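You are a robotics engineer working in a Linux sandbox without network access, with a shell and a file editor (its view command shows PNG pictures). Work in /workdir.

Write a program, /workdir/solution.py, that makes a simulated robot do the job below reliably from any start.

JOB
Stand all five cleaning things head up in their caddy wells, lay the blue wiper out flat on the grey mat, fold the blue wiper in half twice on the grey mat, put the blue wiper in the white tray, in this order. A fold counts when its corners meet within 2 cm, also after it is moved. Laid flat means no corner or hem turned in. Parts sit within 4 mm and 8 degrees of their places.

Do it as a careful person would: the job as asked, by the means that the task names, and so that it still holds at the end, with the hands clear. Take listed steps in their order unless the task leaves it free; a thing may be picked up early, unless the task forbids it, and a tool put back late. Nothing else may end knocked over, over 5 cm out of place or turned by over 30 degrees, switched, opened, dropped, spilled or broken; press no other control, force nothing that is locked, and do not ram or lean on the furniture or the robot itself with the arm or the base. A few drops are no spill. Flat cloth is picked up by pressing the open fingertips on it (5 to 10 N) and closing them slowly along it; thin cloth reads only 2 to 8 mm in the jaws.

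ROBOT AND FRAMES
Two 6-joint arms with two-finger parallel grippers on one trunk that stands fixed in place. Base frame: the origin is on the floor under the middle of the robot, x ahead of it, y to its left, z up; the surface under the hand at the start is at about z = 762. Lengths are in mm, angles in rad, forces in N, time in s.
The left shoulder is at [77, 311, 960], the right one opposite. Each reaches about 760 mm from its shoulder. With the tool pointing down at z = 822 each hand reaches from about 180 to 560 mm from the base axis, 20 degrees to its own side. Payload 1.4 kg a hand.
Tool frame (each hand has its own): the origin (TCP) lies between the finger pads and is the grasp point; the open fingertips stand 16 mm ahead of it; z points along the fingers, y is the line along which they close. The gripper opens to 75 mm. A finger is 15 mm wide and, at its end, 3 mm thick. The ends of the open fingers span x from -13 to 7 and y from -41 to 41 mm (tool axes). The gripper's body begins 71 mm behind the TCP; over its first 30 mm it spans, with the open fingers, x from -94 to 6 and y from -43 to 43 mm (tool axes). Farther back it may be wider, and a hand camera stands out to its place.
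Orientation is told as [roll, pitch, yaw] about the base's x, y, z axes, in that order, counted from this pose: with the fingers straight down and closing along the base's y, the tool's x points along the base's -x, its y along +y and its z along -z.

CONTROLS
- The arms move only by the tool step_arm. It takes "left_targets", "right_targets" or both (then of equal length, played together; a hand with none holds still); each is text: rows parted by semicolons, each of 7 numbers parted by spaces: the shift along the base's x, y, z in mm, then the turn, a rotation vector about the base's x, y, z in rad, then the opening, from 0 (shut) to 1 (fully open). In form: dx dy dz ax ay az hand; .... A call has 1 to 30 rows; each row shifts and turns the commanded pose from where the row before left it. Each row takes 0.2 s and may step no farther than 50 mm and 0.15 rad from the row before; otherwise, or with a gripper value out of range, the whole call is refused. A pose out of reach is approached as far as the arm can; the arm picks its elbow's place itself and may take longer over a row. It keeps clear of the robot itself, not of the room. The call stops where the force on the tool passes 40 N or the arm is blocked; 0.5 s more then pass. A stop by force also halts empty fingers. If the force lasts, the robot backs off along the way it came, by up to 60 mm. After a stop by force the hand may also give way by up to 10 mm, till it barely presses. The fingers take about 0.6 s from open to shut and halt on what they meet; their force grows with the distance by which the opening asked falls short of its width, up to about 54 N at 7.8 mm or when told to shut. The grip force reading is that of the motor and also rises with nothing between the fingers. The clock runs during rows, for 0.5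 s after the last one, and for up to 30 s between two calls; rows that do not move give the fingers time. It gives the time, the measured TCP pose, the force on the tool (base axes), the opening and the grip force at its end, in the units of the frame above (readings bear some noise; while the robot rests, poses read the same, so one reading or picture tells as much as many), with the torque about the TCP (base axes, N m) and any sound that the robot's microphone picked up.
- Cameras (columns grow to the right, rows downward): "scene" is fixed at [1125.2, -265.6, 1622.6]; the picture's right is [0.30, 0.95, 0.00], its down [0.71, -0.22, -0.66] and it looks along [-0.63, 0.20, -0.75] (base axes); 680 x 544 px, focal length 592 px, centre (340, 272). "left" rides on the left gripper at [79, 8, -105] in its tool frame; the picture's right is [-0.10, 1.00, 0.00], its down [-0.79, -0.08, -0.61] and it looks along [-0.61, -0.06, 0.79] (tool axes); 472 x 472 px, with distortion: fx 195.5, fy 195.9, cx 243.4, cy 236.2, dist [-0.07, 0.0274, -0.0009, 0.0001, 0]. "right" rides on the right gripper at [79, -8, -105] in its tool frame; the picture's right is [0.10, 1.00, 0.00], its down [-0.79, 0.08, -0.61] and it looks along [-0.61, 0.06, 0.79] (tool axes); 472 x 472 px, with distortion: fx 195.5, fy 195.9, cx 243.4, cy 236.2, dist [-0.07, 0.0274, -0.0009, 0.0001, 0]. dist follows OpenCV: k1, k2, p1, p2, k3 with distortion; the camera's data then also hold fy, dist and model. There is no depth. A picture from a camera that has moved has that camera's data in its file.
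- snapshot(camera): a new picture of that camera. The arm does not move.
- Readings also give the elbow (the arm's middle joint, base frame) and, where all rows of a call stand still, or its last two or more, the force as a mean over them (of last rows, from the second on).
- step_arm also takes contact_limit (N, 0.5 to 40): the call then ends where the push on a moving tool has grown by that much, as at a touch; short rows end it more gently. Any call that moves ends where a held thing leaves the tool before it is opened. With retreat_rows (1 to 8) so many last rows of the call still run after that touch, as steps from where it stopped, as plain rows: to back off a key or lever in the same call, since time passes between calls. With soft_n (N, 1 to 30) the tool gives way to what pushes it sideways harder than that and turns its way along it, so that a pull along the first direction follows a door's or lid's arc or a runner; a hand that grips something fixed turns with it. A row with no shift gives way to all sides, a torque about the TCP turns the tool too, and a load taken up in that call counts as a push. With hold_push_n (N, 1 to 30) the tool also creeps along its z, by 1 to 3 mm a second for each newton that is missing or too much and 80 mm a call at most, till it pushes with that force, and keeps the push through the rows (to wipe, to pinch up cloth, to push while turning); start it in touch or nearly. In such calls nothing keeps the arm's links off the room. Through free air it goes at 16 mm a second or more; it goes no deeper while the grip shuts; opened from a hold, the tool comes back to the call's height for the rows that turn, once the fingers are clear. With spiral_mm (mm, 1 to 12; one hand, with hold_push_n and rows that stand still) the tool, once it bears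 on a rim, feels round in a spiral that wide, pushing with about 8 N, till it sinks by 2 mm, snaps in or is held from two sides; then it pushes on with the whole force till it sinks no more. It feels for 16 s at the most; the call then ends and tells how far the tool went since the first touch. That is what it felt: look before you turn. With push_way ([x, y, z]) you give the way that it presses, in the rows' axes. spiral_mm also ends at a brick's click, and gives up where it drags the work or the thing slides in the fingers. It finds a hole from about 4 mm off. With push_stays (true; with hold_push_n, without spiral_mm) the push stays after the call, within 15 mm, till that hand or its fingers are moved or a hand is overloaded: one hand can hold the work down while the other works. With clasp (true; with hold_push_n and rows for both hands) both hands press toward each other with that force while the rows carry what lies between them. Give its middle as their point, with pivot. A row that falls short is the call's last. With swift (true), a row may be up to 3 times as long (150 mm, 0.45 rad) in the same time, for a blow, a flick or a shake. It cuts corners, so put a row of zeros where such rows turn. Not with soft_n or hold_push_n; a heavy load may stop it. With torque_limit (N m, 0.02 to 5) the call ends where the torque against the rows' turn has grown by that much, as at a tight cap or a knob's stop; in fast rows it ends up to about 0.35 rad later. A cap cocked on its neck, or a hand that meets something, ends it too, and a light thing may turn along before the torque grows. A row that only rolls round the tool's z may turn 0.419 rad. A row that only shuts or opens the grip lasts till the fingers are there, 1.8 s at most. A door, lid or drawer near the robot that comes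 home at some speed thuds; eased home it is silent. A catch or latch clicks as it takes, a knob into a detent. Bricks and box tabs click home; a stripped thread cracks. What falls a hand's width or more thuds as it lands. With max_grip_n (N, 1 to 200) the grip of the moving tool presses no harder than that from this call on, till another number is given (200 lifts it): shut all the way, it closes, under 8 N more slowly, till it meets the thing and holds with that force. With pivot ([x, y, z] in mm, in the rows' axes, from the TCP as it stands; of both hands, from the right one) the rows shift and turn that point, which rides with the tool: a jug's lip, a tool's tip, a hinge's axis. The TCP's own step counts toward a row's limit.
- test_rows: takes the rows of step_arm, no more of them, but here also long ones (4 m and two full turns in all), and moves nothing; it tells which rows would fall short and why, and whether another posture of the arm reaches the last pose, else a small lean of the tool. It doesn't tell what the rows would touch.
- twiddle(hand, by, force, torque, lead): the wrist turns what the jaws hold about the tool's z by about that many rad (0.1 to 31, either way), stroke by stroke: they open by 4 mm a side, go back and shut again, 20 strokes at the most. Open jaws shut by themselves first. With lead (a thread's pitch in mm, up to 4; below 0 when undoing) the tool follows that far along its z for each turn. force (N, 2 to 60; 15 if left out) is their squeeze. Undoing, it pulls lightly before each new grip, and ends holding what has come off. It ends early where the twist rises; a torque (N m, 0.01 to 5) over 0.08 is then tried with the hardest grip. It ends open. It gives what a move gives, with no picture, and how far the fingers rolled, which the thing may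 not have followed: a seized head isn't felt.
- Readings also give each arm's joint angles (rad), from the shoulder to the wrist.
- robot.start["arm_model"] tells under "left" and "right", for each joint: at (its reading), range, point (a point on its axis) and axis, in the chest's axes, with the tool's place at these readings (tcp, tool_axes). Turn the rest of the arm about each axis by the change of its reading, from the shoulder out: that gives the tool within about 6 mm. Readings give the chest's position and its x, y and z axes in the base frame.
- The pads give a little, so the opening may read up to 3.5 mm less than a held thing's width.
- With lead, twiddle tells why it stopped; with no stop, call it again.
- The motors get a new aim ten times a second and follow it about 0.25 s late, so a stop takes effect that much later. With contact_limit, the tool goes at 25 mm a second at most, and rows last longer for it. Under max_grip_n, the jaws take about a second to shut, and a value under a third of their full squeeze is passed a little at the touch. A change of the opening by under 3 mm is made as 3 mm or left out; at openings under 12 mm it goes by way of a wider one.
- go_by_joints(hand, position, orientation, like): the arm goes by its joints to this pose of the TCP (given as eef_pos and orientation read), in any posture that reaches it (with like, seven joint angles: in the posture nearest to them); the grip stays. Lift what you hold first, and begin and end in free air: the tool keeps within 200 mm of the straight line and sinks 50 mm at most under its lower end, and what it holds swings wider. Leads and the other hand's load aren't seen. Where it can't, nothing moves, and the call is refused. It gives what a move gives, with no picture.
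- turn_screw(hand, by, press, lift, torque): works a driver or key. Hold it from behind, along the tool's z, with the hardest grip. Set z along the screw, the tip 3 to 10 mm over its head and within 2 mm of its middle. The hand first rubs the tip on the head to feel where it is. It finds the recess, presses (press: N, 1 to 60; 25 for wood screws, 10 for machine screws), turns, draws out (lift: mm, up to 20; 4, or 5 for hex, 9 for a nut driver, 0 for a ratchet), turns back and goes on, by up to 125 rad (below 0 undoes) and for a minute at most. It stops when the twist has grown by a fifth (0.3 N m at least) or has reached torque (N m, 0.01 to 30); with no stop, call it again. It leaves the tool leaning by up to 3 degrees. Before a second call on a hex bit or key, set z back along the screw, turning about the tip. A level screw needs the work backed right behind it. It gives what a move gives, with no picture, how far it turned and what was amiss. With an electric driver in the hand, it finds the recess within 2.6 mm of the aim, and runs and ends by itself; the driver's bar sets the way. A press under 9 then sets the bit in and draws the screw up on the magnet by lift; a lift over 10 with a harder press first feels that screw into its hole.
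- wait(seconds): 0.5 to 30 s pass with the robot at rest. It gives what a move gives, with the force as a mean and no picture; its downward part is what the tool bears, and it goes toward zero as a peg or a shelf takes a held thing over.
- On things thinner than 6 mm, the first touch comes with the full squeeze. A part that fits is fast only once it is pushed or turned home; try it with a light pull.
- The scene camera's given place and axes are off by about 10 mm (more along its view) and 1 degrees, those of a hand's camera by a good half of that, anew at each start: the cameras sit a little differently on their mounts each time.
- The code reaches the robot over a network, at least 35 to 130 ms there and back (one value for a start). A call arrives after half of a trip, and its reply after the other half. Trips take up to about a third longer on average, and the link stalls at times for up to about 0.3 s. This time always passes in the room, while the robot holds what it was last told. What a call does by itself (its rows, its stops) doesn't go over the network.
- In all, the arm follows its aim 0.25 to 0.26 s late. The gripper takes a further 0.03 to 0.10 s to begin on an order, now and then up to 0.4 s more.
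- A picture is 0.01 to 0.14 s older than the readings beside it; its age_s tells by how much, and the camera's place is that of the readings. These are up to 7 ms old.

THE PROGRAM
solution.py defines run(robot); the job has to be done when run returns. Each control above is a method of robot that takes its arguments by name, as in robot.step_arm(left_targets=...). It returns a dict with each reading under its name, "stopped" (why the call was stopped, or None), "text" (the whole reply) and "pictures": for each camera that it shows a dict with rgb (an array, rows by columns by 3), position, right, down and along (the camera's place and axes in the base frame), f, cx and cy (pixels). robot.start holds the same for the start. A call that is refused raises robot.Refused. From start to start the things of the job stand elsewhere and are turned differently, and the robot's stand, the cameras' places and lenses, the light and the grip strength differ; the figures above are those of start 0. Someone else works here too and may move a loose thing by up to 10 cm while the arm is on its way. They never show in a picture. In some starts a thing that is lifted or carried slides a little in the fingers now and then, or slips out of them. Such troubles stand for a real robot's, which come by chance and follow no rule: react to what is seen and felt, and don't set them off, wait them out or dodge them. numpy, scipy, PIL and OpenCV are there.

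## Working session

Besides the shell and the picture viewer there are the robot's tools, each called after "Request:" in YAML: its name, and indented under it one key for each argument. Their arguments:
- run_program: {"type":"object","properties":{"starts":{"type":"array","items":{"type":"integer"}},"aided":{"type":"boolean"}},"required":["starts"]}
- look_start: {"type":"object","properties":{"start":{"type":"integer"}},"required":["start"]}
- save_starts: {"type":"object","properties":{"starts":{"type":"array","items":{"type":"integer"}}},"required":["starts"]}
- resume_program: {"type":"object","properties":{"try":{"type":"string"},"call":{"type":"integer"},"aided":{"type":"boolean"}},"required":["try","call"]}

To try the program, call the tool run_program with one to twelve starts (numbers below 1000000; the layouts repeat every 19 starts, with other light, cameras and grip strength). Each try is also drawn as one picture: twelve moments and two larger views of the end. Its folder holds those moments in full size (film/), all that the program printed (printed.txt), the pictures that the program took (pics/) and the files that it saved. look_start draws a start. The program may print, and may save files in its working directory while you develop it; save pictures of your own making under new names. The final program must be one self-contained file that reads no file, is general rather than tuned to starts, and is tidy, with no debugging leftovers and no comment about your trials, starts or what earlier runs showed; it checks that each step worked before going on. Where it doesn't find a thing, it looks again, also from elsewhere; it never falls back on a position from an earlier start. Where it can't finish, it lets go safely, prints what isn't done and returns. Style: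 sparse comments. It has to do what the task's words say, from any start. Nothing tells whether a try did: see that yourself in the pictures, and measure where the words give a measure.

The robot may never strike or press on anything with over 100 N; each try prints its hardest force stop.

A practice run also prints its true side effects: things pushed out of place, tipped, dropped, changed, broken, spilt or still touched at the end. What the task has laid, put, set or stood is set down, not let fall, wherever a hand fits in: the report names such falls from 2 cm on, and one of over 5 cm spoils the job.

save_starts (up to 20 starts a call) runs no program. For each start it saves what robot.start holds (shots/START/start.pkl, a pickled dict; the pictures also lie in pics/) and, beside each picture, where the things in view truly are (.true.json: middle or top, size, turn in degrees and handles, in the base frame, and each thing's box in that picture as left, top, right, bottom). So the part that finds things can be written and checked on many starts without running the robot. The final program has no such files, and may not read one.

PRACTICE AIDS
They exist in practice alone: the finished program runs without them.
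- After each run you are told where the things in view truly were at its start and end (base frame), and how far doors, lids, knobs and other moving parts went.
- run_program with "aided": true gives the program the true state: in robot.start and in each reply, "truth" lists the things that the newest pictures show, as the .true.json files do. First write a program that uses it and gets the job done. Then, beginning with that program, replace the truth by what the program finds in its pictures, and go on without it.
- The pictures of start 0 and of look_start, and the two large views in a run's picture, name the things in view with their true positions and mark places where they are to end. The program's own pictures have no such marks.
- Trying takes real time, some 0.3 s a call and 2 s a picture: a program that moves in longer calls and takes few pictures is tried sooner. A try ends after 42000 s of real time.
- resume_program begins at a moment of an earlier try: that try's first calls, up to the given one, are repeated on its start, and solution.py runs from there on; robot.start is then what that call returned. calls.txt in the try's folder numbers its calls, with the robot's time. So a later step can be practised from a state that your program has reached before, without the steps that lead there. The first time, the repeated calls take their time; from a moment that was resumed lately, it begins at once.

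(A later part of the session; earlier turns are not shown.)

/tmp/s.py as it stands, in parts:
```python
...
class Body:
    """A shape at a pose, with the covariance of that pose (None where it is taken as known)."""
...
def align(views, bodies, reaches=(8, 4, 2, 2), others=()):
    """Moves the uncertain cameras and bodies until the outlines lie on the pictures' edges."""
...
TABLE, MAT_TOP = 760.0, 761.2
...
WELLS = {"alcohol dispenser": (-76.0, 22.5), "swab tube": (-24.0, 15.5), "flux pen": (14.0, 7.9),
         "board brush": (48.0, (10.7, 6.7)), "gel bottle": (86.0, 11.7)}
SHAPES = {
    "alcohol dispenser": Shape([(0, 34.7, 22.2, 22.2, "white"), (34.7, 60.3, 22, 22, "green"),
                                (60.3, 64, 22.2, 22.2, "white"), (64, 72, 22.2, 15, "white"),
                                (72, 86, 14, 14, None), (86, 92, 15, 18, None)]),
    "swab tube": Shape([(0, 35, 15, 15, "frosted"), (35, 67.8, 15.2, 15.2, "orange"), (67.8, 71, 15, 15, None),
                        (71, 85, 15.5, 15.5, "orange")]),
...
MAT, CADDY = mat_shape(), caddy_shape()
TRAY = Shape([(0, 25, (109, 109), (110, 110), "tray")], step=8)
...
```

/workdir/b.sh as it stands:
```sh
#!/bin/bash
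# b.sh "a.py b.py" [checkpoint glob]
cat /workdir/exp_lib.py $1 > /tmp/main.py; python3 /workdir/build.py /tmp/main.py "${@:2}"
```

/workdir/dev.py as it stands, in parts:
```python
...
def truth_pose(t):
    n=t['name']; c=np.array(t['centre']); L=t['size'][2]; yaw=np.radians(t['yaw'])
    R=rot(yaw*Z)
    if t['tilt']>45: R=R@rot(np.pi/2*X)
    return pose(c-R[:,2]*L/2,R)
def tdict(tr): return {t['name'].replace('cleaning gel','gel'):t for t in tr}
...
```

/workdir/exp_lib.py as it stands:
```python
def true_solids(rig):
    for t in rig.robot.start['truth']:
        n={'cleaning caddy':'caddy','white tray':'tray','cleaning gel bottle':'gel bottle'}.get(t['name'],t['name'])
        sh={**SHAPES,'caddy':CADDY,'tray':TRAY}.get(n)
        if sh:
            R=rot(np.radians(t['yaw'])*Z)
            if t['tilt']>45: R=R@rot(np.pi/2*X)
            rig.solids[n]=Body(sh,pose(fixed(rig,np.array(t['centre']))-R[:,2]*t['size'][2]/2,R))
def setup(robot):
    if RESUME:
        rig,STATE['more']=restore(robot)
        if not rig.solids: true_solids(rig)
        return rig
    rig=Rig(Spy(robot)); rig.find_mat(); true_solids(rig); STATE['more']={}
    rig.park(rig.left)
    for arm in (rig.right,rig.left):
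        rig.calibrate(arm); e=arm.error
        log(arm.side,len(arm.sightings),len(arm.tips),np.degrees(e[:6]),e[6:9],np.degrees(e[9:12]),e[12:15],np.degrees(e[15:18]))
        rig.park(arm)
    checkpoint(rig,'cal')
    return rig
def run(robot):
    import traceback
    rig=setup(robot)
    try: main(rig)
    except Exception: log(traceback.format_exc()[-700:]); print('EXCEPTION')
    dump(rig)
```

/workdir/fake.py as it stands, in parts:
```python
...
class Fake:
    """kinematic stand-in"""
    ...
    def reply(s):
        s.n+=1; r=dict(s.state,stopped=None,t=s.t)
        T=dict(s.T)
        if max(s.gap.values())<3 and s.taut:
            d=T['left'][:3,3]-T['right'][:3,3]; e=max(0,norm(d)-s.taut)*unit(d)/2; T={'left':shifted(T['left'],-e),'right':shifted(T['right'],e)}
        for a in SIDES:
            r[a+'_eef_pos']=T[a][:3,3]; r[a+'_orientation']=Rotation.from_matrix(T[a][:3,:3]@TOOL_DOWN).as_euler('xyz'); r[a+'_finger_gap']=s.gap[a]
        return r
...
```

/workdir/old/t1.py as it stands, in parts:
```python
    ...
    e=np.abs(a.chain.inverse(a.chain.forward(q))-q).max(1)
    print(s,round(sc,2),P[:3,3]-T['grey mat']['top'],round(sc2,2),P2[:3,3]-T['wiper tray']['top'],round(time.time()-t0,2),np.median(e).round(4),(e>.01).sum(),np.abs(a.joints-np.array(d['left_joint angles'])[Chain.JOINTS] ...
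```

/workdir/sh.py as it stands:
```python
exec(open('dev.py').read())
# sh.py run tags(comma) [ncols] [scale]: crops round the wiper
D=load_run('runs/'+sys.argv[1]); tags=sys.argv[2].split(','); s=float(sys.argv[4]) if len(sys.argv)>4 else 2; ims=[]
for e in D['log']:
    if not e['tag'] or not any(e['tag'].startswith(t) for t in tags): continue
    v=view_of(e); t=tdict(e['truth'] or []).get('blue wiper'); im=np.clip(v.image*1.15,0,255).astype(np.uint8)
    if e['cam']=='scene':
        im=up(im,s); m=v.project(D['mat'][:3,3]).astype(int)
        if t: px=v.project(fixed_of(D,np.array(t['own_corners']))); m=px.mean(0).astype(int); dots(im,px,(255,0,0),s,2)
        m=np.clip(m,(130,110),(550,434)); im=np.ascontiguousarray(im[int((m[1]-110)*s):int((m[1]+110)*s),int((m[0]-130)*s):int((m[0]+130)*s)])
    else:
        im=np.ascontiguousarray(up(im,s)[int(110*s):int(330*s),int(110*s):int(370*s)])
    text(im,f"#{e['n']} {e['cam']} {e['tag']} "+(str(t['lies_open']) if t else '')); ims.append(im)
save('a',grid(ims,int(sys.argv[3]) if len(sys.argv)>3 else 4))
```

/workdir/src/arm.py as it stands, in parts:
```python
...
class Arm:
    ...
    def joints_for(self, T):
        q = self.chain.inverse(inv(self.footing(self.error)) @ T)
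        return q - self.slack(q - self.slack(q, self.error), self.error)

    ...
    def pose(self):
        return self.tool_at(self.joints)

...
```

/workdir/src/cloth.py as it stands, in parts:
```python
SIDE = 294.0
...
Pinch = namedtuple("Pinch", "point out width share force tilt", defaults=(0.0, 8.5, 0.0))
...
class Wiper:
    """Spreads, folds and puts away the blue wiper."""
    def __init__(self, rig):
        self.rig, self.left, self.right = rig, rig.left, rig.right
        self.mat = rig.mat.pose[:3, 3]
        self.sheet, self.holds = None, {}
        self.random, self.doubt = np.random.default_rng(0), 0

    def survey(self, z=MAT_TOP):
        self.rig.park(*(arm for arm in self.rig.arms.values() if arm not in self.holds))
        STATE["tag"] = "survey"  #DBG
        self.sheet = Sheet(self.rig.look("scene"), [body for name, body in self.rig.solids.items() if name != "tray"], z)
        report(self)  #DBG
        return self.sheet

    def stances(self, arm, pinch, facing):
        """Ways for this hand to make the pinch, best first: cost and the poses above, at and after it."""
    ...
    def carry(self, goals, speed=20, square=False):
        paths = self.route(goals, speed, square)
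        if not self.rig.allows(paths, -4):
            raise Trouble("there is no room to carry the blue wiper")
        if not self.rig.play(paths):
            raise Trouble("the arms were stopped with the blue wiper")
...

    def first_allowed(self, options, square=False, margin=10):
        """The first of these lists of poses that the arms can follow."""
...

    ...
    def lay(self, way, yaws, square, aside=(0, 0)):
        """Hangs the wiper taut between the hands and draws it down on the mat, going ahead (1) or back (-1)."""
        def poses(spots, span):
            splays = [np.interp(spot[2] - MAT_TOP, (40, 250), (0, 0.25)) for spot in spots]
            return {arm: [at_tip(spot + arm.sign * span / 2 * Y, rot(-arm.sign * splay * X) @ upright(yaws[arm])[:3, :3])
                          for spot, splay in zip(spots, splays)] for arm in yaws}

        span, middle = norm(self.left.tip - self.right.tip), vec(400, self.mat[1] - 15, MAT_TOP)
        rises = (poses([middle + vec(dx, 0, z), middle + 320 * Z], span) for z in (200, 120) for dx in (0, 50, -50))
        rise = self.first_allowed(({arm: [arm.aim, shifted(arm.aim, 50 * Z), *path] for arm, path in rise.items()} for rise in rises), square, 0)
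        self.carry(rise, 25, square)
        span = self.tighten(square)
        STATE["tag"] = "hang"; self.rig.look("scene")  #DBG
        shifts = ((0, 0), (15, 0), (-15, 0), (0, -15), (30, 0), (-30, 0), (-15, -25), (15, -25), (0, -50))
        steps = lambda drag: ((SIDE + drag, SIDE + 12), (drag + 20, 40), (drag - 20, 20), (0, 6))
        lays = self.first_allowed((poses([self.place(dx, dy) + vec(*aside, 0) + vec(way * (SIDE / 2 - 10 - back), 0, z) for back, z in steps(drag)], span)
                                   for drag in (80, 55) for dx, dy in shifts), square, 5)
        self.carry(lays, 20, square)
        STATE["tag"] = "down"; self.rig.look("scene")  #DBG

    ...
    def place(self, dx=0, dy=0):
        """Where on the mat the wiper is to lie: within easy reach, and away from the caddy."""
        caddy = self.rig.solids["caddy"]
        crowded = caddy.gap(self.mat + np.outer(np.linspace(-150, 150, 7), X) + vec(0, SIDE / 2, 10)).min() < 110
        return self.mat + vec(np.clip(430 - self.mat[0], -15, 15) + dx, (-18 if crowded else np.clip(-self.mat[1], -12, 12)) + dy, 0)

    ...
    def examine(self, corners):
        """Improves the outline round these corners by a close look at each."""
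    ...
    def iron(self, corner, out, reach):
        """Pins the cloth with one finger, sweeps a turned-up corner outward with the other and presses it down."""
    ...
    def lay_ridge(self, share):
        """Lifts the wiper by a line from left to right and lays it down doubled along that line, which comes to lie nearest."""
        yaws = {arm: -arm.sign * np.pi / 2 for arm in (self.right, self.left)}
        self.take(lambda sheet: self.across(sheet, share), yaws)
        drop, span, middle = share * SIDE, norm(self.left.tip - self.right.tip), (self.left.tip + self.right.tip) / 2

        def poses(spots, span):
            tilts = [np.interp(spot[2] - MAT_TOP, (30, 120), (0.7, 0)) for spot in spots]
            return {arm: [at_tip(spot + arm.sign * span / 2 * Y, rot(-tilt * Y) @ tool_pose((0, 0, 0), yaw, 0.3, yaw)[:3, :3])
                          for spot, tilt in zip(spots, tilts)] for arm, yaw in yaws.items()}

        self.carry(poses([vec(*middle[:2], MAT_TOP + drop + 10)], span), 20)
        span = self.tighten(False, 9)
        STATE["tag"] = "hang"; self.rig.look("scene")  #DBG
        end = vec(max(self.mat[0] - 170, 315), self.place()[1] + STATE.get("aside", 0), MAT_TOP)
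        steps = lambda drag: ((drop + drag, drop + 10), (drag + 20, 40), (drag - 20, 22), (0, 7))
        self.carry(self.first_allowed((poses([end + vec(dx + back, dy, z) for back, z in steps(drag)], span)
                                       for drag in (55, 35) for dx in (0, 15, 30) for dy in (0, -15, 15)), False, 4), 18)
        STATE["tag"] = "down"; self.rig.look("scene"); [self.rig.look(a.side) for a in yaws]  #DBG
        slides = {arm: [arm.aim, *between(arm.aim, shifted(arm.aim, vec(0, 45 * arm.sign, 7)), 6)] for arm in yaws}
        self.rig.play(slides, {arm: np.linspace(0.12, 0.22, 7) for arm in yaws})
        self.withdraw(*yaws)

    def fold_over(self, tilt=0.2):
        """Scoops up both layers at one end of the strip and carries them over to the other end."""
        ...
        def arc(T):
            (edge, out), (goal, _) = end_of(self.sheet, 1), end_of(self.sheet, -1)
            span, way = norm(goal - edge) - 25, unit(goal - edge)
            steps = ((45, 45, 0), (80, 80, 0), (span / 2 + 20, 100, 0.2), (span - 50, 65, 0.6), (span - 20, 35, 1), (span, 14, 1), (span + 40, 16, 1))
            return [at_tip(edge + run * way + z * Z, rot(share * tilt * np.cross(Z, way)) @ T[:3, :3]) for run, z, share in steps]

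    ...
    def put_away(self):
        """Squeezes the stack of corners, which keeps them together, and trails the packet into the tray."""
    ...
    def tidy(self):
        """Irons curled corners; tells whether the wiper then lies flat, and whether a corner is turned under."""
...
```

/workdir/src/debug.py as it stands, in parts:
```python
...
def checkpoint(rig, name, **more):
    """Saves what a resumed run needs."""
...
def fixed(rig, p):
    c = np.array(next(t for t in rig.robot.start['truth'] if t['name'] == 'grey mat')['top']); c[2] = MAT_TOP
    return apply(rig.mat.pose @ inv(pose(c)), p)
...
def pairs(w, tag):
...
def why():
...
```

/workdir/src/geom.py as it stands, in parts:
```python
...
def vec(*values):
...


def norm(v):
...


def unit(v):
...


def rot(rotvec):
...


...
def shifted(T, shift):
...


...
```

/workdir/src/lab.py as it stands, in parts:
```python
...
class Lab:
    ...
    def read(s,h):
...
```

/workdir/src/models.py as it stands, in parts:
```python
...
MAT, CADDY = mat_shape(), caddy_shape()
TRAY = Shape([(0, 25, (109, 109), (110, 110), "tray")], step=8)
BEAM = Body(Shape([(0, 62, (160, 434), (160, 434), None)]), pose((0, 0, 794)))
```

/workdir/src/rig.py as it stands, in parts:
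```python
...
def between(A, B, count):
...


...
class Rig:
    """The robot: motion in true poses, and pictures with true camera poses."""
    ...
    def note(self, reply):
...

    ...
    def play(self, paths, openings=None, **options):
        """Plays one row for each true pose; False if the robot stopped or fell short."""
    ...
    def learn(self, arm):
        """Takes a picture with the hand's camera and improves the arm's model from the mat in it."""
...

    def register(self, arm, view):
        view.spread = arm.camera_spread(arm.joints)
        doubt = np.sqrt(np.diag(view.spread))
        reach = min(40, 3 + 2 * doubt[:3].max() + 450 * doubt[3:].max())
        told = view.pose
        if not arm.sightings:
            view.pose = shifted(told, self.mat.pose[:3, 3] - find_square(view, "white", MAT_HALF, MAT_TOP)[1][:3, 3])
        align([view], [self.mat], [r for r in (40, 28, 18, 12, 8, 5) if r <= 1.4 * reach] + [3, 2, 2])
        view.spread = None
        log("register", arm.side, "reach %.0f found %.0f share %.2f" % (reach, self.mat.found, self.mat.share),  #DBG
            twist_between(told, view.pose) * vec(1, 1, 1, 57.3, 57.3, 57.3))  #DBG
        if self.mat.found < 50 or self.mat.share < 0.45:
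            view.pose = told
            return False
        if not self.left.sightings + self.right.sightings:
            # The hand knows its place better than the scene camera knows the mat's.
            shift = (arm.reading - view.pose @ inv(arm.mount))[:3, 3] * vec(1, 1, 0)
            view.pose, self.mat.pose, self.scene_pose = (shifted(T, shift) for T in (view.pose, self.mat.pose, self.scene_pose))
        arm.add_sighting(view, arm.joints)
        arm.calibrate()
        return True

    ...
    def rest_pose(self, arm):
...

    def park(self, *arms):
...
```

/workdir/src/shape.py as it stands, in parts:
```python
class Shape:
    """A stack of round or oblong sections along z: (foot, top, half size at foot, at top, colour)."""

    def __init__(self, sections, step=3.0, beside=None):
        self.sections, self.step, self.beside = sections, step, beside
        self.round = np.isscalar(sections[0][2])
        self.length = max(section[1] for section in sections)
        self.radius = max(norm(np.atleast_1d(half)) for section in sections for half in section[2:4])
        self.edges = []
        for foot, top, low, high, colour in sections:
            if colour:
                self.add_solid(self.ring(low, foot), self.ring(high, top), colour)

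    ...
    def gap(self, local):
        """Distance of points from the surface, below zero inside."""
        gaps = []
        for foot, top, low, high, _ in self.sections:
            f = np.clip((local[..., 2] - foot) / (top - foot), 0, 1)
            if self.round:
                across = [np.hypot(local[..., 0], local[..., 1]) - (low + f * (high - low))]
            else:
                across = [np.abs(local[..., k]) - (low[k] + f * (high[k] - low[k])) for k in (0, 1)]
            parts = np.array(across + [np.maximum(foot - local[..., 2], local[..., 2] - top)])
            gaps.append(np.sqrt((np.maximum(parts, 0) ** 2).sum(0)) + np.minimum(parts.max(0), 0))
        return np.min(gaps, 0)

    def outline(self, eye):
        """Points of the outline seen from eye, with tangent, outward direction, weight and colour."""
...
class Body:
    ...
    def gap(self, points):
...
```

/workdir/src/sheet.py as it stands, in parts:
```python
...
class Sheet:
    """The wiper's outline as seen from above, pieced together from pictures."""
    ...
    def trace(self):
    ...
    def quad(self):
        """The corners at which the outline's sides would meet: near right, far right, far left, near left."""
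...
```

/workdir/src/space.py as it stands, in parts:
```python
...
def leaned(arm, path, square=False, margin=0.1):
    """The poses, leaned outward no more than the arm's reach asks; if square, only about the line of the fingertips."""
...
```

```bash
cd /workdir && cat >> fake.py <<'E'
Rig.learn=lambda *a:None
def poly(pts):
    S=Sheet.__new__(Sheet); S.z=MAT_TOP
    m=np.zeros(S.GRID.shape[:2],np.uint8); cv2.fillPoly(m,[np.int32((np.array(pts)[:,:2]-S.GRID[0,0,:2])[:,::-1]/S.CELL)],1); S.blue=np.float32(m); S.trace(); return S
def rect(c,a,b): return poly([c+vec(i*a/2,j*b/2,0) for i,j in ((1,1),(1,-1),(-1,-1),(-1,1))])
def layout_rig(n,stowed=True):
    start=pickle.load(open(f'shots/{n}/start.pkl','rb')); T={}
    for f in glob.glob(f'shots/{n}/pics/*.true.json'): T.update(tdict(json.load(open(f))['things']))
    f=Fake(start); rig=Rig(f); rig.note(f.reply()); rig.T=T
    rig.mat=Body(MAT,pose(vec(*T['grey mat']['top'][:2],MAT_TOP))); t=T['wiper tray']
    rig.solids['tray']=Body(TRAY,pose(vec(*t['top'][:2],TABLE),rot(np.radians(t['yaw'])*Z)))
    C=rig.solids['caddy']=Body(CADDY,truth_pose(T['cleaning caddy']))
    for k,sh in SHAPES.items(): rig.solids[k]=Body(sh,C.pose@pose((WELLS[k][0],0,4)) if stowed else truth_pose(T[k]))
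    return rig
E
cat > an2.py <<'E'
exec(open('fake.py').read())
log=lambda *a:None
import traceback
for st in range(19):
    rig=layout_rig(st); w=Wiper(rig); out=f"{st} mat {w.mat[:2]} tray {rig.solids['tray'].pose[:2,3]} "
    def attempt(name,f):
        global out
        try: w.holds={}; [rig.play({a:[rig.rest_pose(a)]},{a:1.0}) for a in (rig.left,rig.right)]; r=f(); rig.park(); out+=f'{name} ok; '
        except Trouble as t: out+=f"\n   {name} TROUBLE {t} {why()} {[f.name+str(f.lineno) for f in traceback.extract_tb(t.__traceback__)][2:]}\n"
    rig.robot.taut=268; c=w.place(); w.sheet=rect(c,292,292)
    attempt('exam',lambda:w.examine(w.sheet.quad()))
    for k in range(4):
        q=w.sheet.quad()[k]; n=rig.robot.n; attempt('iron',lambda:w.iron(q,unit(q-c),55)); out+='NONE ' if rig.robot.n-n<8 else ''
    attempt('flip',lambda:w.lay_ridge(0.69)); attempt('fold1',lambda:w.lay_ridge(0.5))
    c=vec(max(w.mat[0]-170,315)+73,c[1],MAT_TOP); w.sheet=rect(c,146,292)
    out+=str([a.side[0] for a in (rig.left,rig.right) if w.stances(a,Pinch(c+vec(10,131,0),Y,44,1,10,0.04),None)])
    attempt('fold2',lambda:w.fold_over(0.2)); attempt('fold2t',lambda:w.fold_over(0.8))
    w.sheet=rect(c-73*Y,146,146); attempt('away',w.put_away)
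    print(out.replace('iron ok; ','i '))
E
time python3 an2.py
```

```text
0 mat [455. -50.] tray [ 600. -375.] exam ok; i NONE i NONE i NONE i NONE flip ok; fold1 ok; ['l', 'r']fold2 ok; fold2t ok; 
   away TROUBLE there is no room to lay the blue wiper down r reach -0.49 30/39 j5 beam 184 room -14 tray apart 342 ['first_allowed125']

1 mat [ 455. -100.] tray [ 635. -425.] exam ok; i NONE i NONE i NONE i NONE flip ok; fold1 ok; ['l', 'r']fold2 ok; fold2t ok; 
   away TROUBLE there is no room to lay the blue wiper down r reach -1.04 26/38 j5 beam 184 room -15 tray apart 410 ['first_allowed125']

2 mat [405. -50.] tray [ 571. -380.] exam ok; i NONE i NONE i NONE i NONE 
   flip TROUBLE a move lies beyond the right arm's reach r reach 0.03 26/27 j2 beam 23 room 23 alcohol dispenser; l reach 0.27 5/27 j2 beam 23 room 23 alcohol dispenser apart 118 ['lay_ridge345', 'play64']

   fold1 TROUBLE a move lies beyond the right arm's reach r reach 0.03 23/24 j2 beam 23 room 23 alcohol dispenser; l reach 0.25 5/24 j3 beam 23 room 23 alcohol dispenser apart 120 ['lay_ridge345', 'play64']
['l', 'r']fold2 ok; fold2t ok; 
   away TROUBLE there is no room to lay the blue wiper down r reach -0.42 29/38 j5 beam 184 room -15 tray apart 367 ['first_allowed125']

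3 mat [405.  50.] tray [ 628. -277.] exam ok; i NONE i NONE i NONE i NONE flip ok; fold1 ok; ['l', 'r']fold2 ok; fold2t ok; 
   away TROUBLE there is no room to lay the blue wiper down r reach -1.03 24/39 j5 beam 184 room -15 tray apart 283 ['first_allowed125']

4 mat [505.  50.] tray [ 668. -266.] exam ok; i NONE i NONE i NONE i NONE flip ok; fold1 ok; ['l', 'r']fold2 ok; fold2t ok; 
   away TROUBLE there is no room to lay the blue wiper down r reach -1.07 23/38 j5 beam 202 room -15 tray apart 299 ['first_allowed125']

5 mat [505.   0.] tray [ 650. -325.] exam ok; i NONE i NONE i NONE i NONE flip ok; fold1 ok; ['l', 'r']fold2 ok; fold2t ok; 
   away TROUBLE there is no room to lay the blue wiper down r reach -0.40 30/39 j5 beam 202 room -15 tray apart 337 ['first_allowed125']

6 mat [405.   0.] tray [ 564. -329.] exam ok; i NONE i NONE i NONE i NONE flip ok; fold1 ok; ['l', 'r']fold2 ok; fold2t ok; 
   away TROUBLE there is no room to lay the blue wiper down r reach -1.08 24/38 j5 beam 179 room -15 tray apart 326 ['first_allowed125']

7 mat [405. 100.] tray [ 618. -209.] exam ok; i NONE i NONE i NONE i NONE flip ok; fold1 ok; ['l']fold2 ok; fold2t ok; 
   away TROUBLE there is no room to lay the blue wiper down r reach -1.07 22/37 j5 beam 184 room -15 tray apart 247 ['first_allowed125']

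8 mat [455.  50.] tray [ 631. -288.] exam ok; i NONE i NONE i NONE i NONE flip ok; fold1 ok; ['l', 'r']fold2 ok; fold2t ok; 
   away TROUBLE there is no room to lay the blue wiper down r reach -1.03 24/39 j5 beam 184 room -15 tray apart 287 ['first_allowed125']

9 mat [455. 100.] tray [ 611. -238.] exam ok; i NONE i NONE i NONE i NONE flip ok; fold1 ok; ['l']fold2 ok; fold2t ok; 
   away TROUBLE there is no room to lay the blue wiper down r reach -1.04 23/39 j5 beam 184 room -15 tray apart 247 ['first_allowed125']

10 mat [455.   0.] tray [ 613. -331.] exam ok; i NONE i NONE i NONE i NONE flip ok; fold1 ok; ['l', 'r']fold2 ok; fold2t ok; 
   away TROUBLE there is no room to lay the blue wiper down r reach -1.06 24/38 j5 beam 184 room -15 tray apart 326 ['first_allowed125']

11 mat [405.   0.] tray [ 629. -331.] exam ok; i NONE i NONE i NONE i NONE flip ok; fold1 ok; ['l', 'r']fold2 ok; fold2t ok; 
   away TROUBLE there is no room to lay the blue wiper down r reach -1.08 24/38 j5 beam 184 room -14 tray apart 311 ['first_allowed125']

12 mat [405.  50.] tray [ 582. -269.] exam ok; i NONE i NONE i NONE i NONE flip ok; fold1 ok; ['l', 'r']fold2 ok; fold2t ok; 
   away TROUBLE there is no room to lay the blue wiper down r reach -1.05 23/38 j5 beam 184 room -15 tray apart 287 ['first_allowed125']

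13 mat [505.   0.] tray [ 698. -326.] exam ok; i NONE i NONE i NONE i NONE flip ok; fold1 ok; ['l', 'r']fold2 ok; fold2t ok; 
   away TROUBLE there is no room to lay the blue wiper down r reach -0.28 29/38 j5 beam 202 room -14 tray apart 337 ['first_allowed125']

14 mat [405.  50.] tray [ 571. -282.] exam ok; i NONE i NONE i NONE i NONE flip ok; fold1 ok; ['l', 'r']fold2 ok; fold2t ok; 
   away TROUBLE there is no room to lay the blue wiper down r reach -1.03 23/39 j5 beam 184 room -15 tray apart 287 ['first_allowed125']

15 mat [455.  50.] tray [ 669. -261.] exam ok; i NONE i NONE i NONE i NONE flip ok; fold1 ok; ['l', 'r']fold2 ok; fold2t ok; 
   away TROUBLE there is no room to lay the blue wiper down r reach -1.04 23/39 j5 beam 184 room -14 tray apart 283 ['first_allowed125']

16 mat [ 505. -100.] tray [ 650. -425.] exam ok; i NONE i NONE i NONE i NONE flip ok; fold1 ok; ['l', 'r']fold2 ok; fold2t ok; 
   away TROUBLE there is no room to lay the blue wiper down r reach -1.03 26/39 j5 beam 202 room -15 tray apart 394 ['first_allowed125']

17 mat [405. -50.] tray [ 588. -368.] exam ok; i NONE i NONE i NONE i NONE flip ok; fold1 ok; ['l', 'r']fold2 ok; fold2t ok; 
   away TROUBLE there is no room to lay the blue wiper down r reach -1.08 25/38 j5 beam 184 room -15 tray apart 342 ['first_allowed125']

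18 mat [ 455. -100.] tray [ 618. -421.] exam ok; i NONE i NONE i NONE i NONE 
   flip TROUBLE the hands can't get at the blue wiper l reach 0.24 22/23 j3 beam 68 room 68 alcohol dispenser apart 265 ['lay_ridge328', 'take74', 'approach58']
fold1 ok; ['l', 'r']fold2 ok; fold2t ok; 
   away TROUBLE there is no room to lay the blue wiper down r reach -0.47 29/38 j5 beam 184 room -15 tray apart 410 ['first_allowed125']

real	1m11.818s
user	1m11.071s
sys	0m0.226s
```

```bash
cd /workdir && python3 - <<'E'
s=open('src/shape.py').read()
s=s.replace('''    def __init__(self, sections, step=3.0, beside=None):
        self.sections, self.step, self.beside = sections, step, beside''','''    def __init__(self, sections, step=3.0, beside=None, hollow=None):
        self.sections, self.step, self.beside, self.hollow = sections, step, beside, hollow''')
s=s.replace('''        return np.min(gaps, 0)

    def outline''','''        return np.maximum(np.min(gaps, 0), -self.hollow.gap(local) if self.hollow else -np.inf)

    def outline''')
open('src/shape.py','w').write(s)
s=open('src/models.py').read()
s=s.replace('''"tray")], step=8)''','''"tray")], step=8, hollow=Shape([(-50, 80, (102, 102), (102, 102), None)]))''')
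open('src/models.py','w').write(s)
s=open('src/cloth.py').read()
s=s.replace('''slides = {arm: [arm.aim, *between(arm.aim, shifted(arm.aim, vec(0, 45 * arm.sign, 7)), 6)] for arm in yaws}''','''slides = {arm: leaned(arm, [arm.aim, *between(arm.aim, shifted(arm.aim, vec(0, 45 * arm.sign, 7)), 6)], margin=0.02) for arm in yaws}''')
s=s.replace("(-18 if crowded else","(-28 if crowded else")
open('src/cloth.py','w').write(s)
E
sed -i 's/rig.robot.n-n<8/rig.robot.n-n<4/' an2.py; python3 an2.py | sed 's/exam ok; i i i i flip ok; fold1 ok; //; s/fold2 ok; fold2t ok; //'
cat > exp_i.py <<'E'
def main(rig):
    w = Wiper(rig); w.survey(); log("NOTE tidy", w.tidy()); checkpoint(rig, 'flat')
    w.lay_ridge(0.5); w.survey(MAT_TOP + 2); pairs(w, 'half'); checkpoint(rig, 'half')
    w.fold_over(0.8); w.survey(MAT_TOP + 4); pairs(w, 'quarter'); checkpoint(rig, 'quarter')
    w.put_away(); w.survey(MAT_TOP + 6); pairs(w, 'tray')
E
./b.sh exp_i.py 'runs/040_start6/cp_0117*'
```

```text
0 mat [455. -50.] tray [ 600. -375.] ['l', 'r']away ok; 
1 mat [ 455. -100.] tray [ 635. -425.] ['l', 'r']away ok; 
2 mat [405. -50.] tray [ 571. -380.] exam ok; i i i i 
   flip TROUBLE a move lies beyond the right arm's reach r reach 0.04 26/27 j2 beam 23 room 23 alcohol dispenser; l reach 0.30 5/27 j2 beam 23 room 23 alcohol dispenser apart 117 ['lay_ridge345', 'play64']

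   fold1 TROUBLE a move lies beyond the right arm's reach r reach 0.04 23/24 j2 beam 23 room 23 alcohol dispenser; l reach 0.26 5/24 j3 beam 23 room 23 alcohol dispenser apart 119 ['lay_ridge345', 'play64']
['l', 'r']away ok; 
3 mat [405.  50.] tray [ 628. -277.] ['l', 'r']away ok; 
4 mat [505.  50.] tray [ 668. -266.] ['l', 'r']away ok; 
5 mat [505.   0.] tray [ 650. -325.] ['l', 'r']away ok; 
6 mat [405.   0.] tray [ 564. -329.] ['l', 'r']away ok; 
7 mat [405. 100.] tray [ 618. -209.] ['l']away ok; 
8 mat [455.  50.] tray [ 631. -288.] ['l', 'r']away ok; 
9 mat [455. 100.] tray [ 611. -238.] ['l']away ok; 
10 mat [455.   0.] tray [ 613. -331.] ['l', 'r']away ok; 
11 mat [405.   0.] tray [ 629. -331.] ['l', 'r']away ok; 
12 mat [405.  50.] tray [ 582. -269.] ['l', 'r']away ok; 
13 mat [505.   0.] tray [ 698. -326.] ['l', 'r']away ok; 
14 mat [405.  50.] tray [ 571. -282.] ['l', 'r']away ok; 
15 mat [455.  50.] tray [ 669. -261.] ['l', 'r']away ok; 
16 mat [ 505. -100.] tray [ 650. -425.] ['l', 'r']away ok; 
17 mat [405. -50.] tray [ 588. -368.] ['l', 'r']away ok; 
18 mat [ 455. -100.] tray [ 618. -421.] exam ok; i i i i 
   flip TROUBLE the hands can't get at the blue wiper l reach 0.24 22/23 j3 beam 68 room 68 alcohol dispenser apart 258 ['lay_ridge328', 'take74', 'approach58']
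fold1 ok; ['l', 'r']away ok; 
resume from ['runs/040_start6/cp_0117_flat.pkl']
```

Request:
resume_program:
  try: "040_start6"
  call: 117
  aided: true

```text
start 6: the program ran to its end; ended at 287 s after 69 calls; force stops 0; side effects: none; picture: runs/044_start6/film.png
truly, at the start (base frame, mm): cleaning caddy middle [584.0, 328.0, 778.0], turned 80.0 degrees; alcohol dispenser middle [381.0, 247.0, 806.0], turned -101.0 degrees; swab tube middle [445.0, 327.0, 803.0], turned 67.0 degrees; flux pen middle [197.0, 372.0, 768.0], turned -179.0 degrees; board brush middle [283.0, 325.0, 776.0], turned -1.0 degrees; cleaning gel bottle middle [290.0, 440.0, 804.0], turned 176.0 degrees; blue wiper middle [300.0, -296.0, 782.0], its own corners [[245.0, -243.0, 761.0], [271.0, -364.0, 768.0], [300.0, -360.0, 782.0], [360.0, -226.0, 760.0]], 27% lying open; grey mat top [405.0, 0.0, 762.0], turned -90.0 degrees; wiper tray top [564.0, -329.0, 764.0], turned -85.0 degrees; white plastic bag middle [631.0, 610.0, 788.0]
truly, at the end (base frame, mm): cleaning caddy middle [584.0, 328.0, 778.0], turned 80.0 degrees; alcohol dispenser middle [381.0, 247.0, 806.0], turned -101.0 degrees; swab tube middle [445.0, 327.0, 803.0], turned 67.0 degrees; flux pen middle [197.0, 372.0, 768.0], turned -179.0 degrees; board brush middle [283.0, 325.0, 776.0], turned -1.0 degrees; cleaning gel bottle middle [290.0, 440.0, 804.0], turned 176.0 degrees; blue wiper middle [373.0, -114.0, 765.0], its own corners [[441.0, -186.0, 776.0], [440.0, -196.0, 780.0], [443.0, -172.0, 763.0], [411.0, -143.0, 763.0]], 28% lying open; grey mat top [405.0, 0.0, 762.0], turned -90.0 degrees; wiper tray top [564.0, -329.0, 764.0], turned -85.0 degrees; white tray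 middle [564.0, -329.0, 772.0], turned -85.0 degrees
EXCEPTION
```

```bash
cd /workdir; grep -v "pressed\|refined" runs/044*/dbg.txt | cut -c1-220; rm -f v/a.png; python3 sh.py $(basename $(ls -d runs/044*)) survey,hang,down,opened 6 1.1
```

```text
[183 #118] SURVEY open 0.97 area 0.98 misfit [8. 6. 8. 2. 2. 6.] quad [288. 286. 291. 290.] D [290. 413. 287. 292. 394. 274.] z [ 2.  2.  2. 22.] top 784.0
[187 #120] register right reach 7 found 84 share 1.00 [-0.7 -0.  -0.9  0.1  0.1 -0.1]
[191 #122] register left reach 7 found 2 share 0.02 [ 0.2 -0.   0.3 -0.  -0.   0. ]
[193 #124] register right reach 7 found 102 share 0.90 [-0.  -0.5 -0.1 -0.1  0.  -0.2]
[195 #126] register left reach 7 found 74 share 0.82 [-0.1  0.5  0.   0.1  0.1  0.1]
[195 #126] NOTE flaws 10 7 [8. 2. 2. 6.] [21.  1.  5.  3.] true [29.  5. 14.  8.]
[206 #132] ironed [8.7 7.9 5.4] [1.  0.4 9.6]
[210 #135] SURVEY open 0.97 area 0.98 misfit [5. 5. 3. 1. 3. 5.] quad [289. 289. 290. 289.] D [290. 413. 291. 292. 404. 283.] z [ 2.  2.  2. 12.] top 775.0
[214 #137] register right reach 6 found 82 share 1.00 [-0.5 -0.9 -0.3  0.   0.1 -0.1]
[218 #139] register left reach 7 found 2 share 0.02 [ 0.1 -0.   0.2 -0.  -0.   0. ]
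[220 #141] register right reach 6 found 102 share 0.89 [-0.2 -0.5 -0.  -0.1  0.1 -0.1]
[222 #143] register left reach 6 found 74 share 0.82 [ 0.2  0.  -0.1  0.1 -0.   0.1]
[222 #143] NOTE flaws 11 5 [3. 1. 3. 5.] [10.  1.  5.  2.] true [15.  6. 13.  6.]
[222 #143] NOTE tidy (False, np.False_)
[229 #146] register right reach 6 found 170 share 0.86 [ 0.6 -1.1  0.5  0.  -0.1 -0.2]
[229 #147] register left reach 6 found 136 share 0.90 [ 0.6  1.2  1.6  0.1 -0.1  0.2]
[238 #156] lifted right GAP 1.7
[238 #157] lifted left GAP 1.7
[241 #159] span 272 [ 3.1 -2.2  1.2] [1.2 1.8 0.2]
[260 #169] SURVEY open 0.51 area 0.51 misfit [149.   4.   7.   5.   1.   8.] quad [297. 152. 286. 145.] D [  1. 293. 264. 294. 265.  45.] z [2. 2. 2. 2.] top 771.0
[260 #169] PAIRS half [ 1. 45.] xy [ 1. 45.] rel [[0, 0, 2], [0, 1, 2], [5, -293, 2], [-28, -263, 2]]
[265 #171] register right reach 6 found 101 share 0.99 [-0.1  0.2  0.2 -0.   0.   0. ]
[274 #178] lifted right GAP 2.0
[274 #178] NOTE one layer
[287 #186] SURVEY open 0.28 area 0.28 misfit [154.   3.   5.  12.   3.   2.] quad [161. 143. 167. 140.] D [11. 19. 54. 30. 63. 43.] z [15. 19.  2.  2.] top 780.0
[287 #186] PAIRS quarter [11. 19. 54. 30. 63. 43.] xy [10. 14. 52. 24. 60. 43.] rel [[0, 0, 15], [-1, -10, 19], [2, 14, 2], [-30, 43, 2]]
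[287 #186] Traceback (most recent call last):
  File "solution.py", line 1615, in run
    try: main(rig)
         ~~~~^^^^^
  File "solution.py", line 1622, in main
    w.put_away(); w.survey(MAT_TOP + 6); pairs(w, 'tray')
    ~~~~~~~~~~^^
  File "solution.py", line 1519, in put_away
    rig, arm, tray, depth = self.rig, self.right, self.rig.solids["tray"].pose, 30
                                                  ~~~~~~~~~~~~~~~^^^^^^^^
KeyError: 'tray'
```

View /workdir/v/a.png

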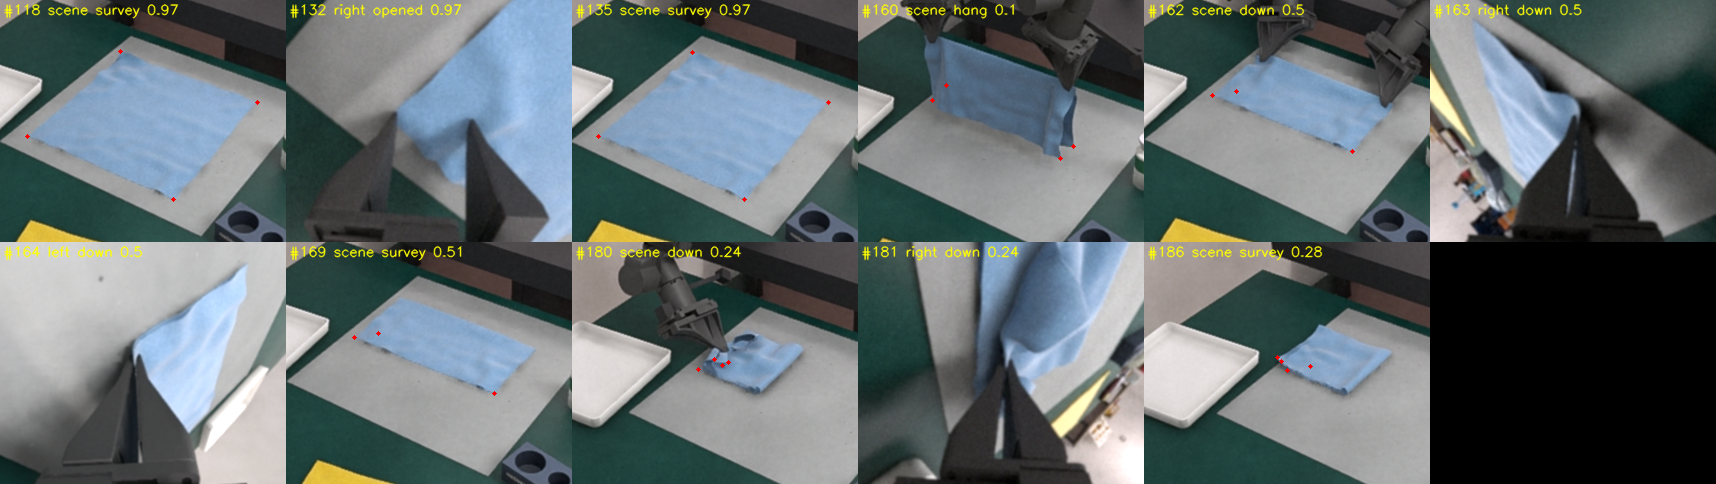

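```bash
cd /workdir
python3 - <<'E'
s=open('exp_lib.py').read()
s=s.replace("        if sh:\n","        if n=='wiper tray': rig.solids['tray']=Body(TRAY,pose(fixed(rig,vec(*t['top'][:2],TABLE)),rot(np.radians(t['yaw'])*Z)))\n        elif sh and n!='tray':\n")
s=s.replace("        if not rig.solids: true_solids(rig)","        if 'tray' not in rig.solids: true_solids(rig)")
open('exp_lib.py','w').write(s)
s=open('src/cloth.py').read()
s=s.replace("steps = lambda drag: ((drop + drag, drop + 10), (drag + 20, 40), (drag - 20, 22), (0, 7))",
 "steps = lambda drag: ((drop + drag, drop + 5), (drop + drag - 80, drop - 24), (drag - 35, 40), (drag - 70, 20), (0, 7))")
s=s.replace("for drag in (55, 35) for dx in (0, 15, 30)","for drag in (110, 95, 80) for dx in (0, 15, 30)")
s=s.replace("steps = lambda drag: ((SIDE + drag, SIDE + 12), (drag + 20, 40), (drag - 20, 20), (0, 6))",
 "steps = lambda drag: ((SIDE + drag, SIDE + 2), (SIDE + drag - 70, SIDE - 26), (drag - 10, 45), (drag - 45, 20), (0, 6))")
s=s.replace("for drag in (80, 55) for dx, dy in shifts","for drag in (100, 80, 60) for dx, dy in shifts")
s=s.replace("leaned(arm, [arm.aim, *between(arm.aim, shifted(arm.aim, vec(0, 45 * arm.sign, 7)), 6)], margin=0.02)","[arm.aim, *between(arm.aim, shifted(arm.aim, vec(0, 45 * arm.sign, 7)), 6)]")
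s=s.replace("""        self.carry(self.first_allowed((poses([end + vec(dx + back, dy, z) for back, z in steps(drag)], span)
""","""        self.carry(self.first_allowed((poses([end + vec(dx + back, dy, z) for back, z in steps(drag)], span)
""")
s=s.replace("span, way = norm(goal - edge) - 25, unit(goal - edge)","span, way = norm(goal - edge) - 25 - 20 * (tilt - 0.2), unit(goal - edge)")
open('src/cloth.py','w').write(s)
s=open('src/rig.py').read()
a=s.index("        align([view], [self.mat], [r for r in (40"); b=s.index("        view.spread = None\n        log(")
s=s[:a]+'''        first = view.pose
        for wider in (1, 2.5):
            view.pose, view.spread = first, view.spread * wider ** 2
            align([view], [self.mat], [r for r in (40, 28, 18, 12, 8, 5) if r <= 1.4 * reach * wider] + [3, 2, 2])
            if self.mat.share > 0.45:
                break
'''+s[b:]
open('src/rig.py','w').write(s)
E
cat > an4.py <<'E'
exec(open('fake.py').read())
log=lambda *a:None
rig=layout_rig(2); w=Wiper(rig); rig.robot.taut=268; c=w.place(); w.sheet=rect(c,292,292)
try: w.lay_ridge(.5)
except Trouble: 
    a=rig.right; print(a.aim, a.joints_for(np.array([a.aim,shifted(a.aim,vec(0,-45,7))])), a.chain.range.T)
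E
python3 an4.py
cat > exp_i.py <<'E'
def main(rig):
    w = Wiper(rig); w.survey()
    w.lay_ridge(0.5); w.survey(MAT_TOP + 2); pairs(w, 'half'); checkpoint(rig, 'half')
    w.fold_over(0.8); w.survey(MAT_TOP + 4); pairs(w, 'quarter'); checkpoint(rig, 'quarter')
    w.put_away(); w.survey(MAT_TOP + 6); pairs(w, 'tray')
E
./b.sh exp_i.py 'runs/044_start6/cp_0143*'
```

```text
[[   0.19   -0.76    0.62  305.38]
 [  -0.96    0.      0.3  -198.08]
 [  -0.23   -0.64   -0.73  779.64]
 [   0.      0.      0.      1.  ]] [[ 0.62  0.25  3.02 -0.87  1.69 -1.1 ]
 [ 0.36  0.14  3.1  -0.85  1.51 -1.3 ]] [[-2.58 -1.54  0.03 -1.54  0.03 -2.06]
 [ 3.02  2.06  3.05  1.54  3.11  2.06]]
resume from ['runs/044_start6/cp_0143_flat.pkl']
```

Request:
resume_program:
  try: "044_start6"
  call: 143
  aided: true

```text
start 6: the program ran to its end; ended at 353 s after 66 calls; force stops 0; side effects: none; picture: runs/045_start6/film.png
truly, at the start (base frame, mm): cleaning caddy middle [584.0, 328.0, 778.0], turned 80.0 degrees; alcohol dispenser middle [381.0, 247.0, 806.0], turned -101.0 degrees; swab tube middle [445.0, 327.0, 803.0], turned 67.0 degrees; flux pen middle [197.0, 372.0, 768.0], turned -179.0 degrees; board brush middle [283.0, 325.0, 776.0], turned -1.0 degrees; cleaning gel bottle middle [290.0, 440.0, 804.0], turned 176.0 degrees; blue wiper middle [300.0, -296.0, 782.0], its own corners [[245.0, -243.0, 761.0], [271.0, -364.0, 768.0], [300.0, -360.0, 782.0], [360.0, -226.0, 760.0]], 27% lying open; grey mat top [405.0, 0.0, 762.0], turned -90.0 degrees; wiper tray top [564.0, -329.0, 764.0], turned -85.0 degrees; white plastic bag middle [631.0, 610.0, 788.0]
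truly, at the end (base frame, mm): cleaning caddy middle [584.0, 328.0, 778.0], turned 80.0 degrees; alcohol dispenser middle [381.0, 247.0, 806.0], turned -101.0 degrees; swab tube middle [445.0, 327.0, 803.0], turned 67.0 degrees; flux pen middle [197.0, 372.0, 768.0], turned -179.0 degrees; board brush middle [283.0, 325.0, 776.0], turned -1.0 degrees; cleaning gel bottle middle [290.0, 440.0, 804.0], turned 176.0 degrees; blue wiper middle [561.0, -329.0, 774.0], its own corners [[574.0, -184.0, 767.0], [628.0, -362.0, 802.0], [647.0, -396.0, 774.0], [614.0, -378.0, 767.0]], 31% lying open; grey mat top [405.0, 0.0, 762.0], turned -90.0 degrees; wiper tray top [564.0, -329.0, 764.0], turned -85.0 degrees; white tray middle [564.0, -329.0, 772.0], turned -85.0 degrees
```

```bash
cd /workdir; grep -v "pressed\|refined\|register" runs/045*/dbg.txt | cut -c1-220; rm -f v/a.png; python3 sh.py $(basename $(ls -d runs/045*)) survey,hang,down,opened 6 1.1
```

```text
[228 #146] SURVEY open 0.97 area 0.98 misfit [6. 4. 4. 1. 3. 5.] quad [288. 289. 290. 289.] D [290. 413. 291. 292. 404. 283.] z [ 2.  2.  2. 12.] top 775.0
[246 #158] lifted right GAP 1.7
[246 #159] lifted left GAP 1.7
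[249 #161] span 267 [-1.7 -0.2 -1. ] [1.4 2.6 0.1]
[271 #172] SURVEY open 0.52 area 0.52 misfit [148.   5.   5.   6.  11.  11.] quad [293. 146. 298. 157.] D [ 14. 302. 268. 292. 258.  47.] z [2. 2. 7. 2.] top 776.0
[271 #172] PAIRS half [14. 47.] xy [14. 47.] rel [[0, 0, 2], [10, -10, 2], [13, -302, 7], [-18, -267, 2]]
[285 #182] lifted right GAP 8.7
[298 #190] SURVEY open 0.35 area 0.33 misfit [159.  21.   6.   0.  38.   5.] quad [146. 135. 238. 191.] D [167. 187. 166.  43.  37.  46.] z [ 2. 35.  7.  2.] top 796.0
[298 #190] PAIRS quarter [43. 37. 46.] xy [33. 17. 46.] rel [[0, 0, 2], [-60, -153, 35], [-45, -182, 7], [-76, -148, 2]]
[326 #201] lifted right GAP 4.3
[352 #209] SURVEY open 0.31 area 0.31 misfit [185.  23.   3.  14.  16.  14.] quad [165. 109. 235. 166.] D [189. 224. 198.  48.  41.  38.] z [ 6. 41. 13.  6.] top 802.0
[352 #209] PAIRS tray [48. 41. 38.] xy [39. 21. 38.] rel [[0, 0, 6], [53, -178, 41], [72, -212, 13], [39, -194, 6]]
```

View /workdir/v/a.png

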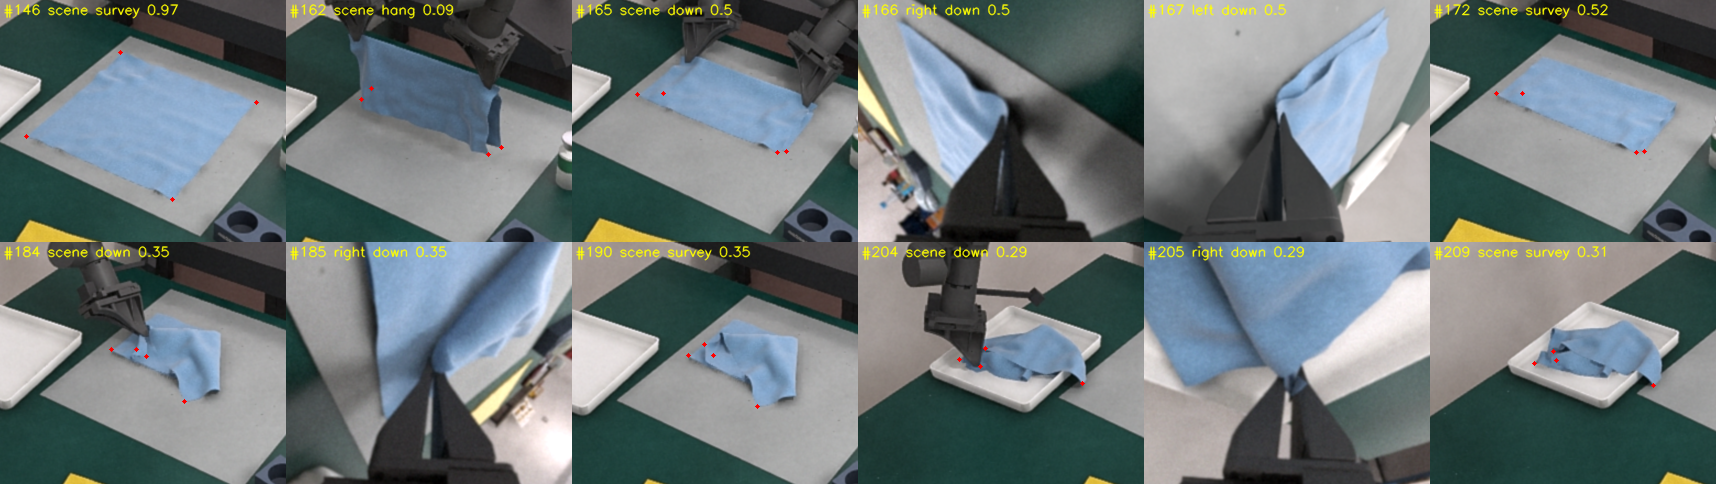

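```bash
cd /workdir && grep  "pressed\|refined" runs/045*/dbg.txt | cut -c1-220; rm -f v/a.png; python3 sh.py 045_start6 hover,pressed,lifted 4 1.6
```

```text
[237 #150] refined [array([0.4, 0. , 0. ]), array([-0. ,  0.2,  0. ])]
[241 #153] pressed right [1.8 0.3 2.7] [-0.4 -0.4 11. ]
[241 #154] pressed left [-0.5 -1.3  2.1] [-0.4 -0.6  9.2]
[276 #174] refined [array([ 1.4, -2. ,  0. ])]
[280 #178] pressed right [ 0.5 -0.6  2.6] [-1.7 -2.7  8.8]
[302 #192] refined [array([-3.5, -1.4,  0. ])]
[306 #197] pressed right [ 2.  -1.6  3.4] [ 2.9  0.2 10. ]
```

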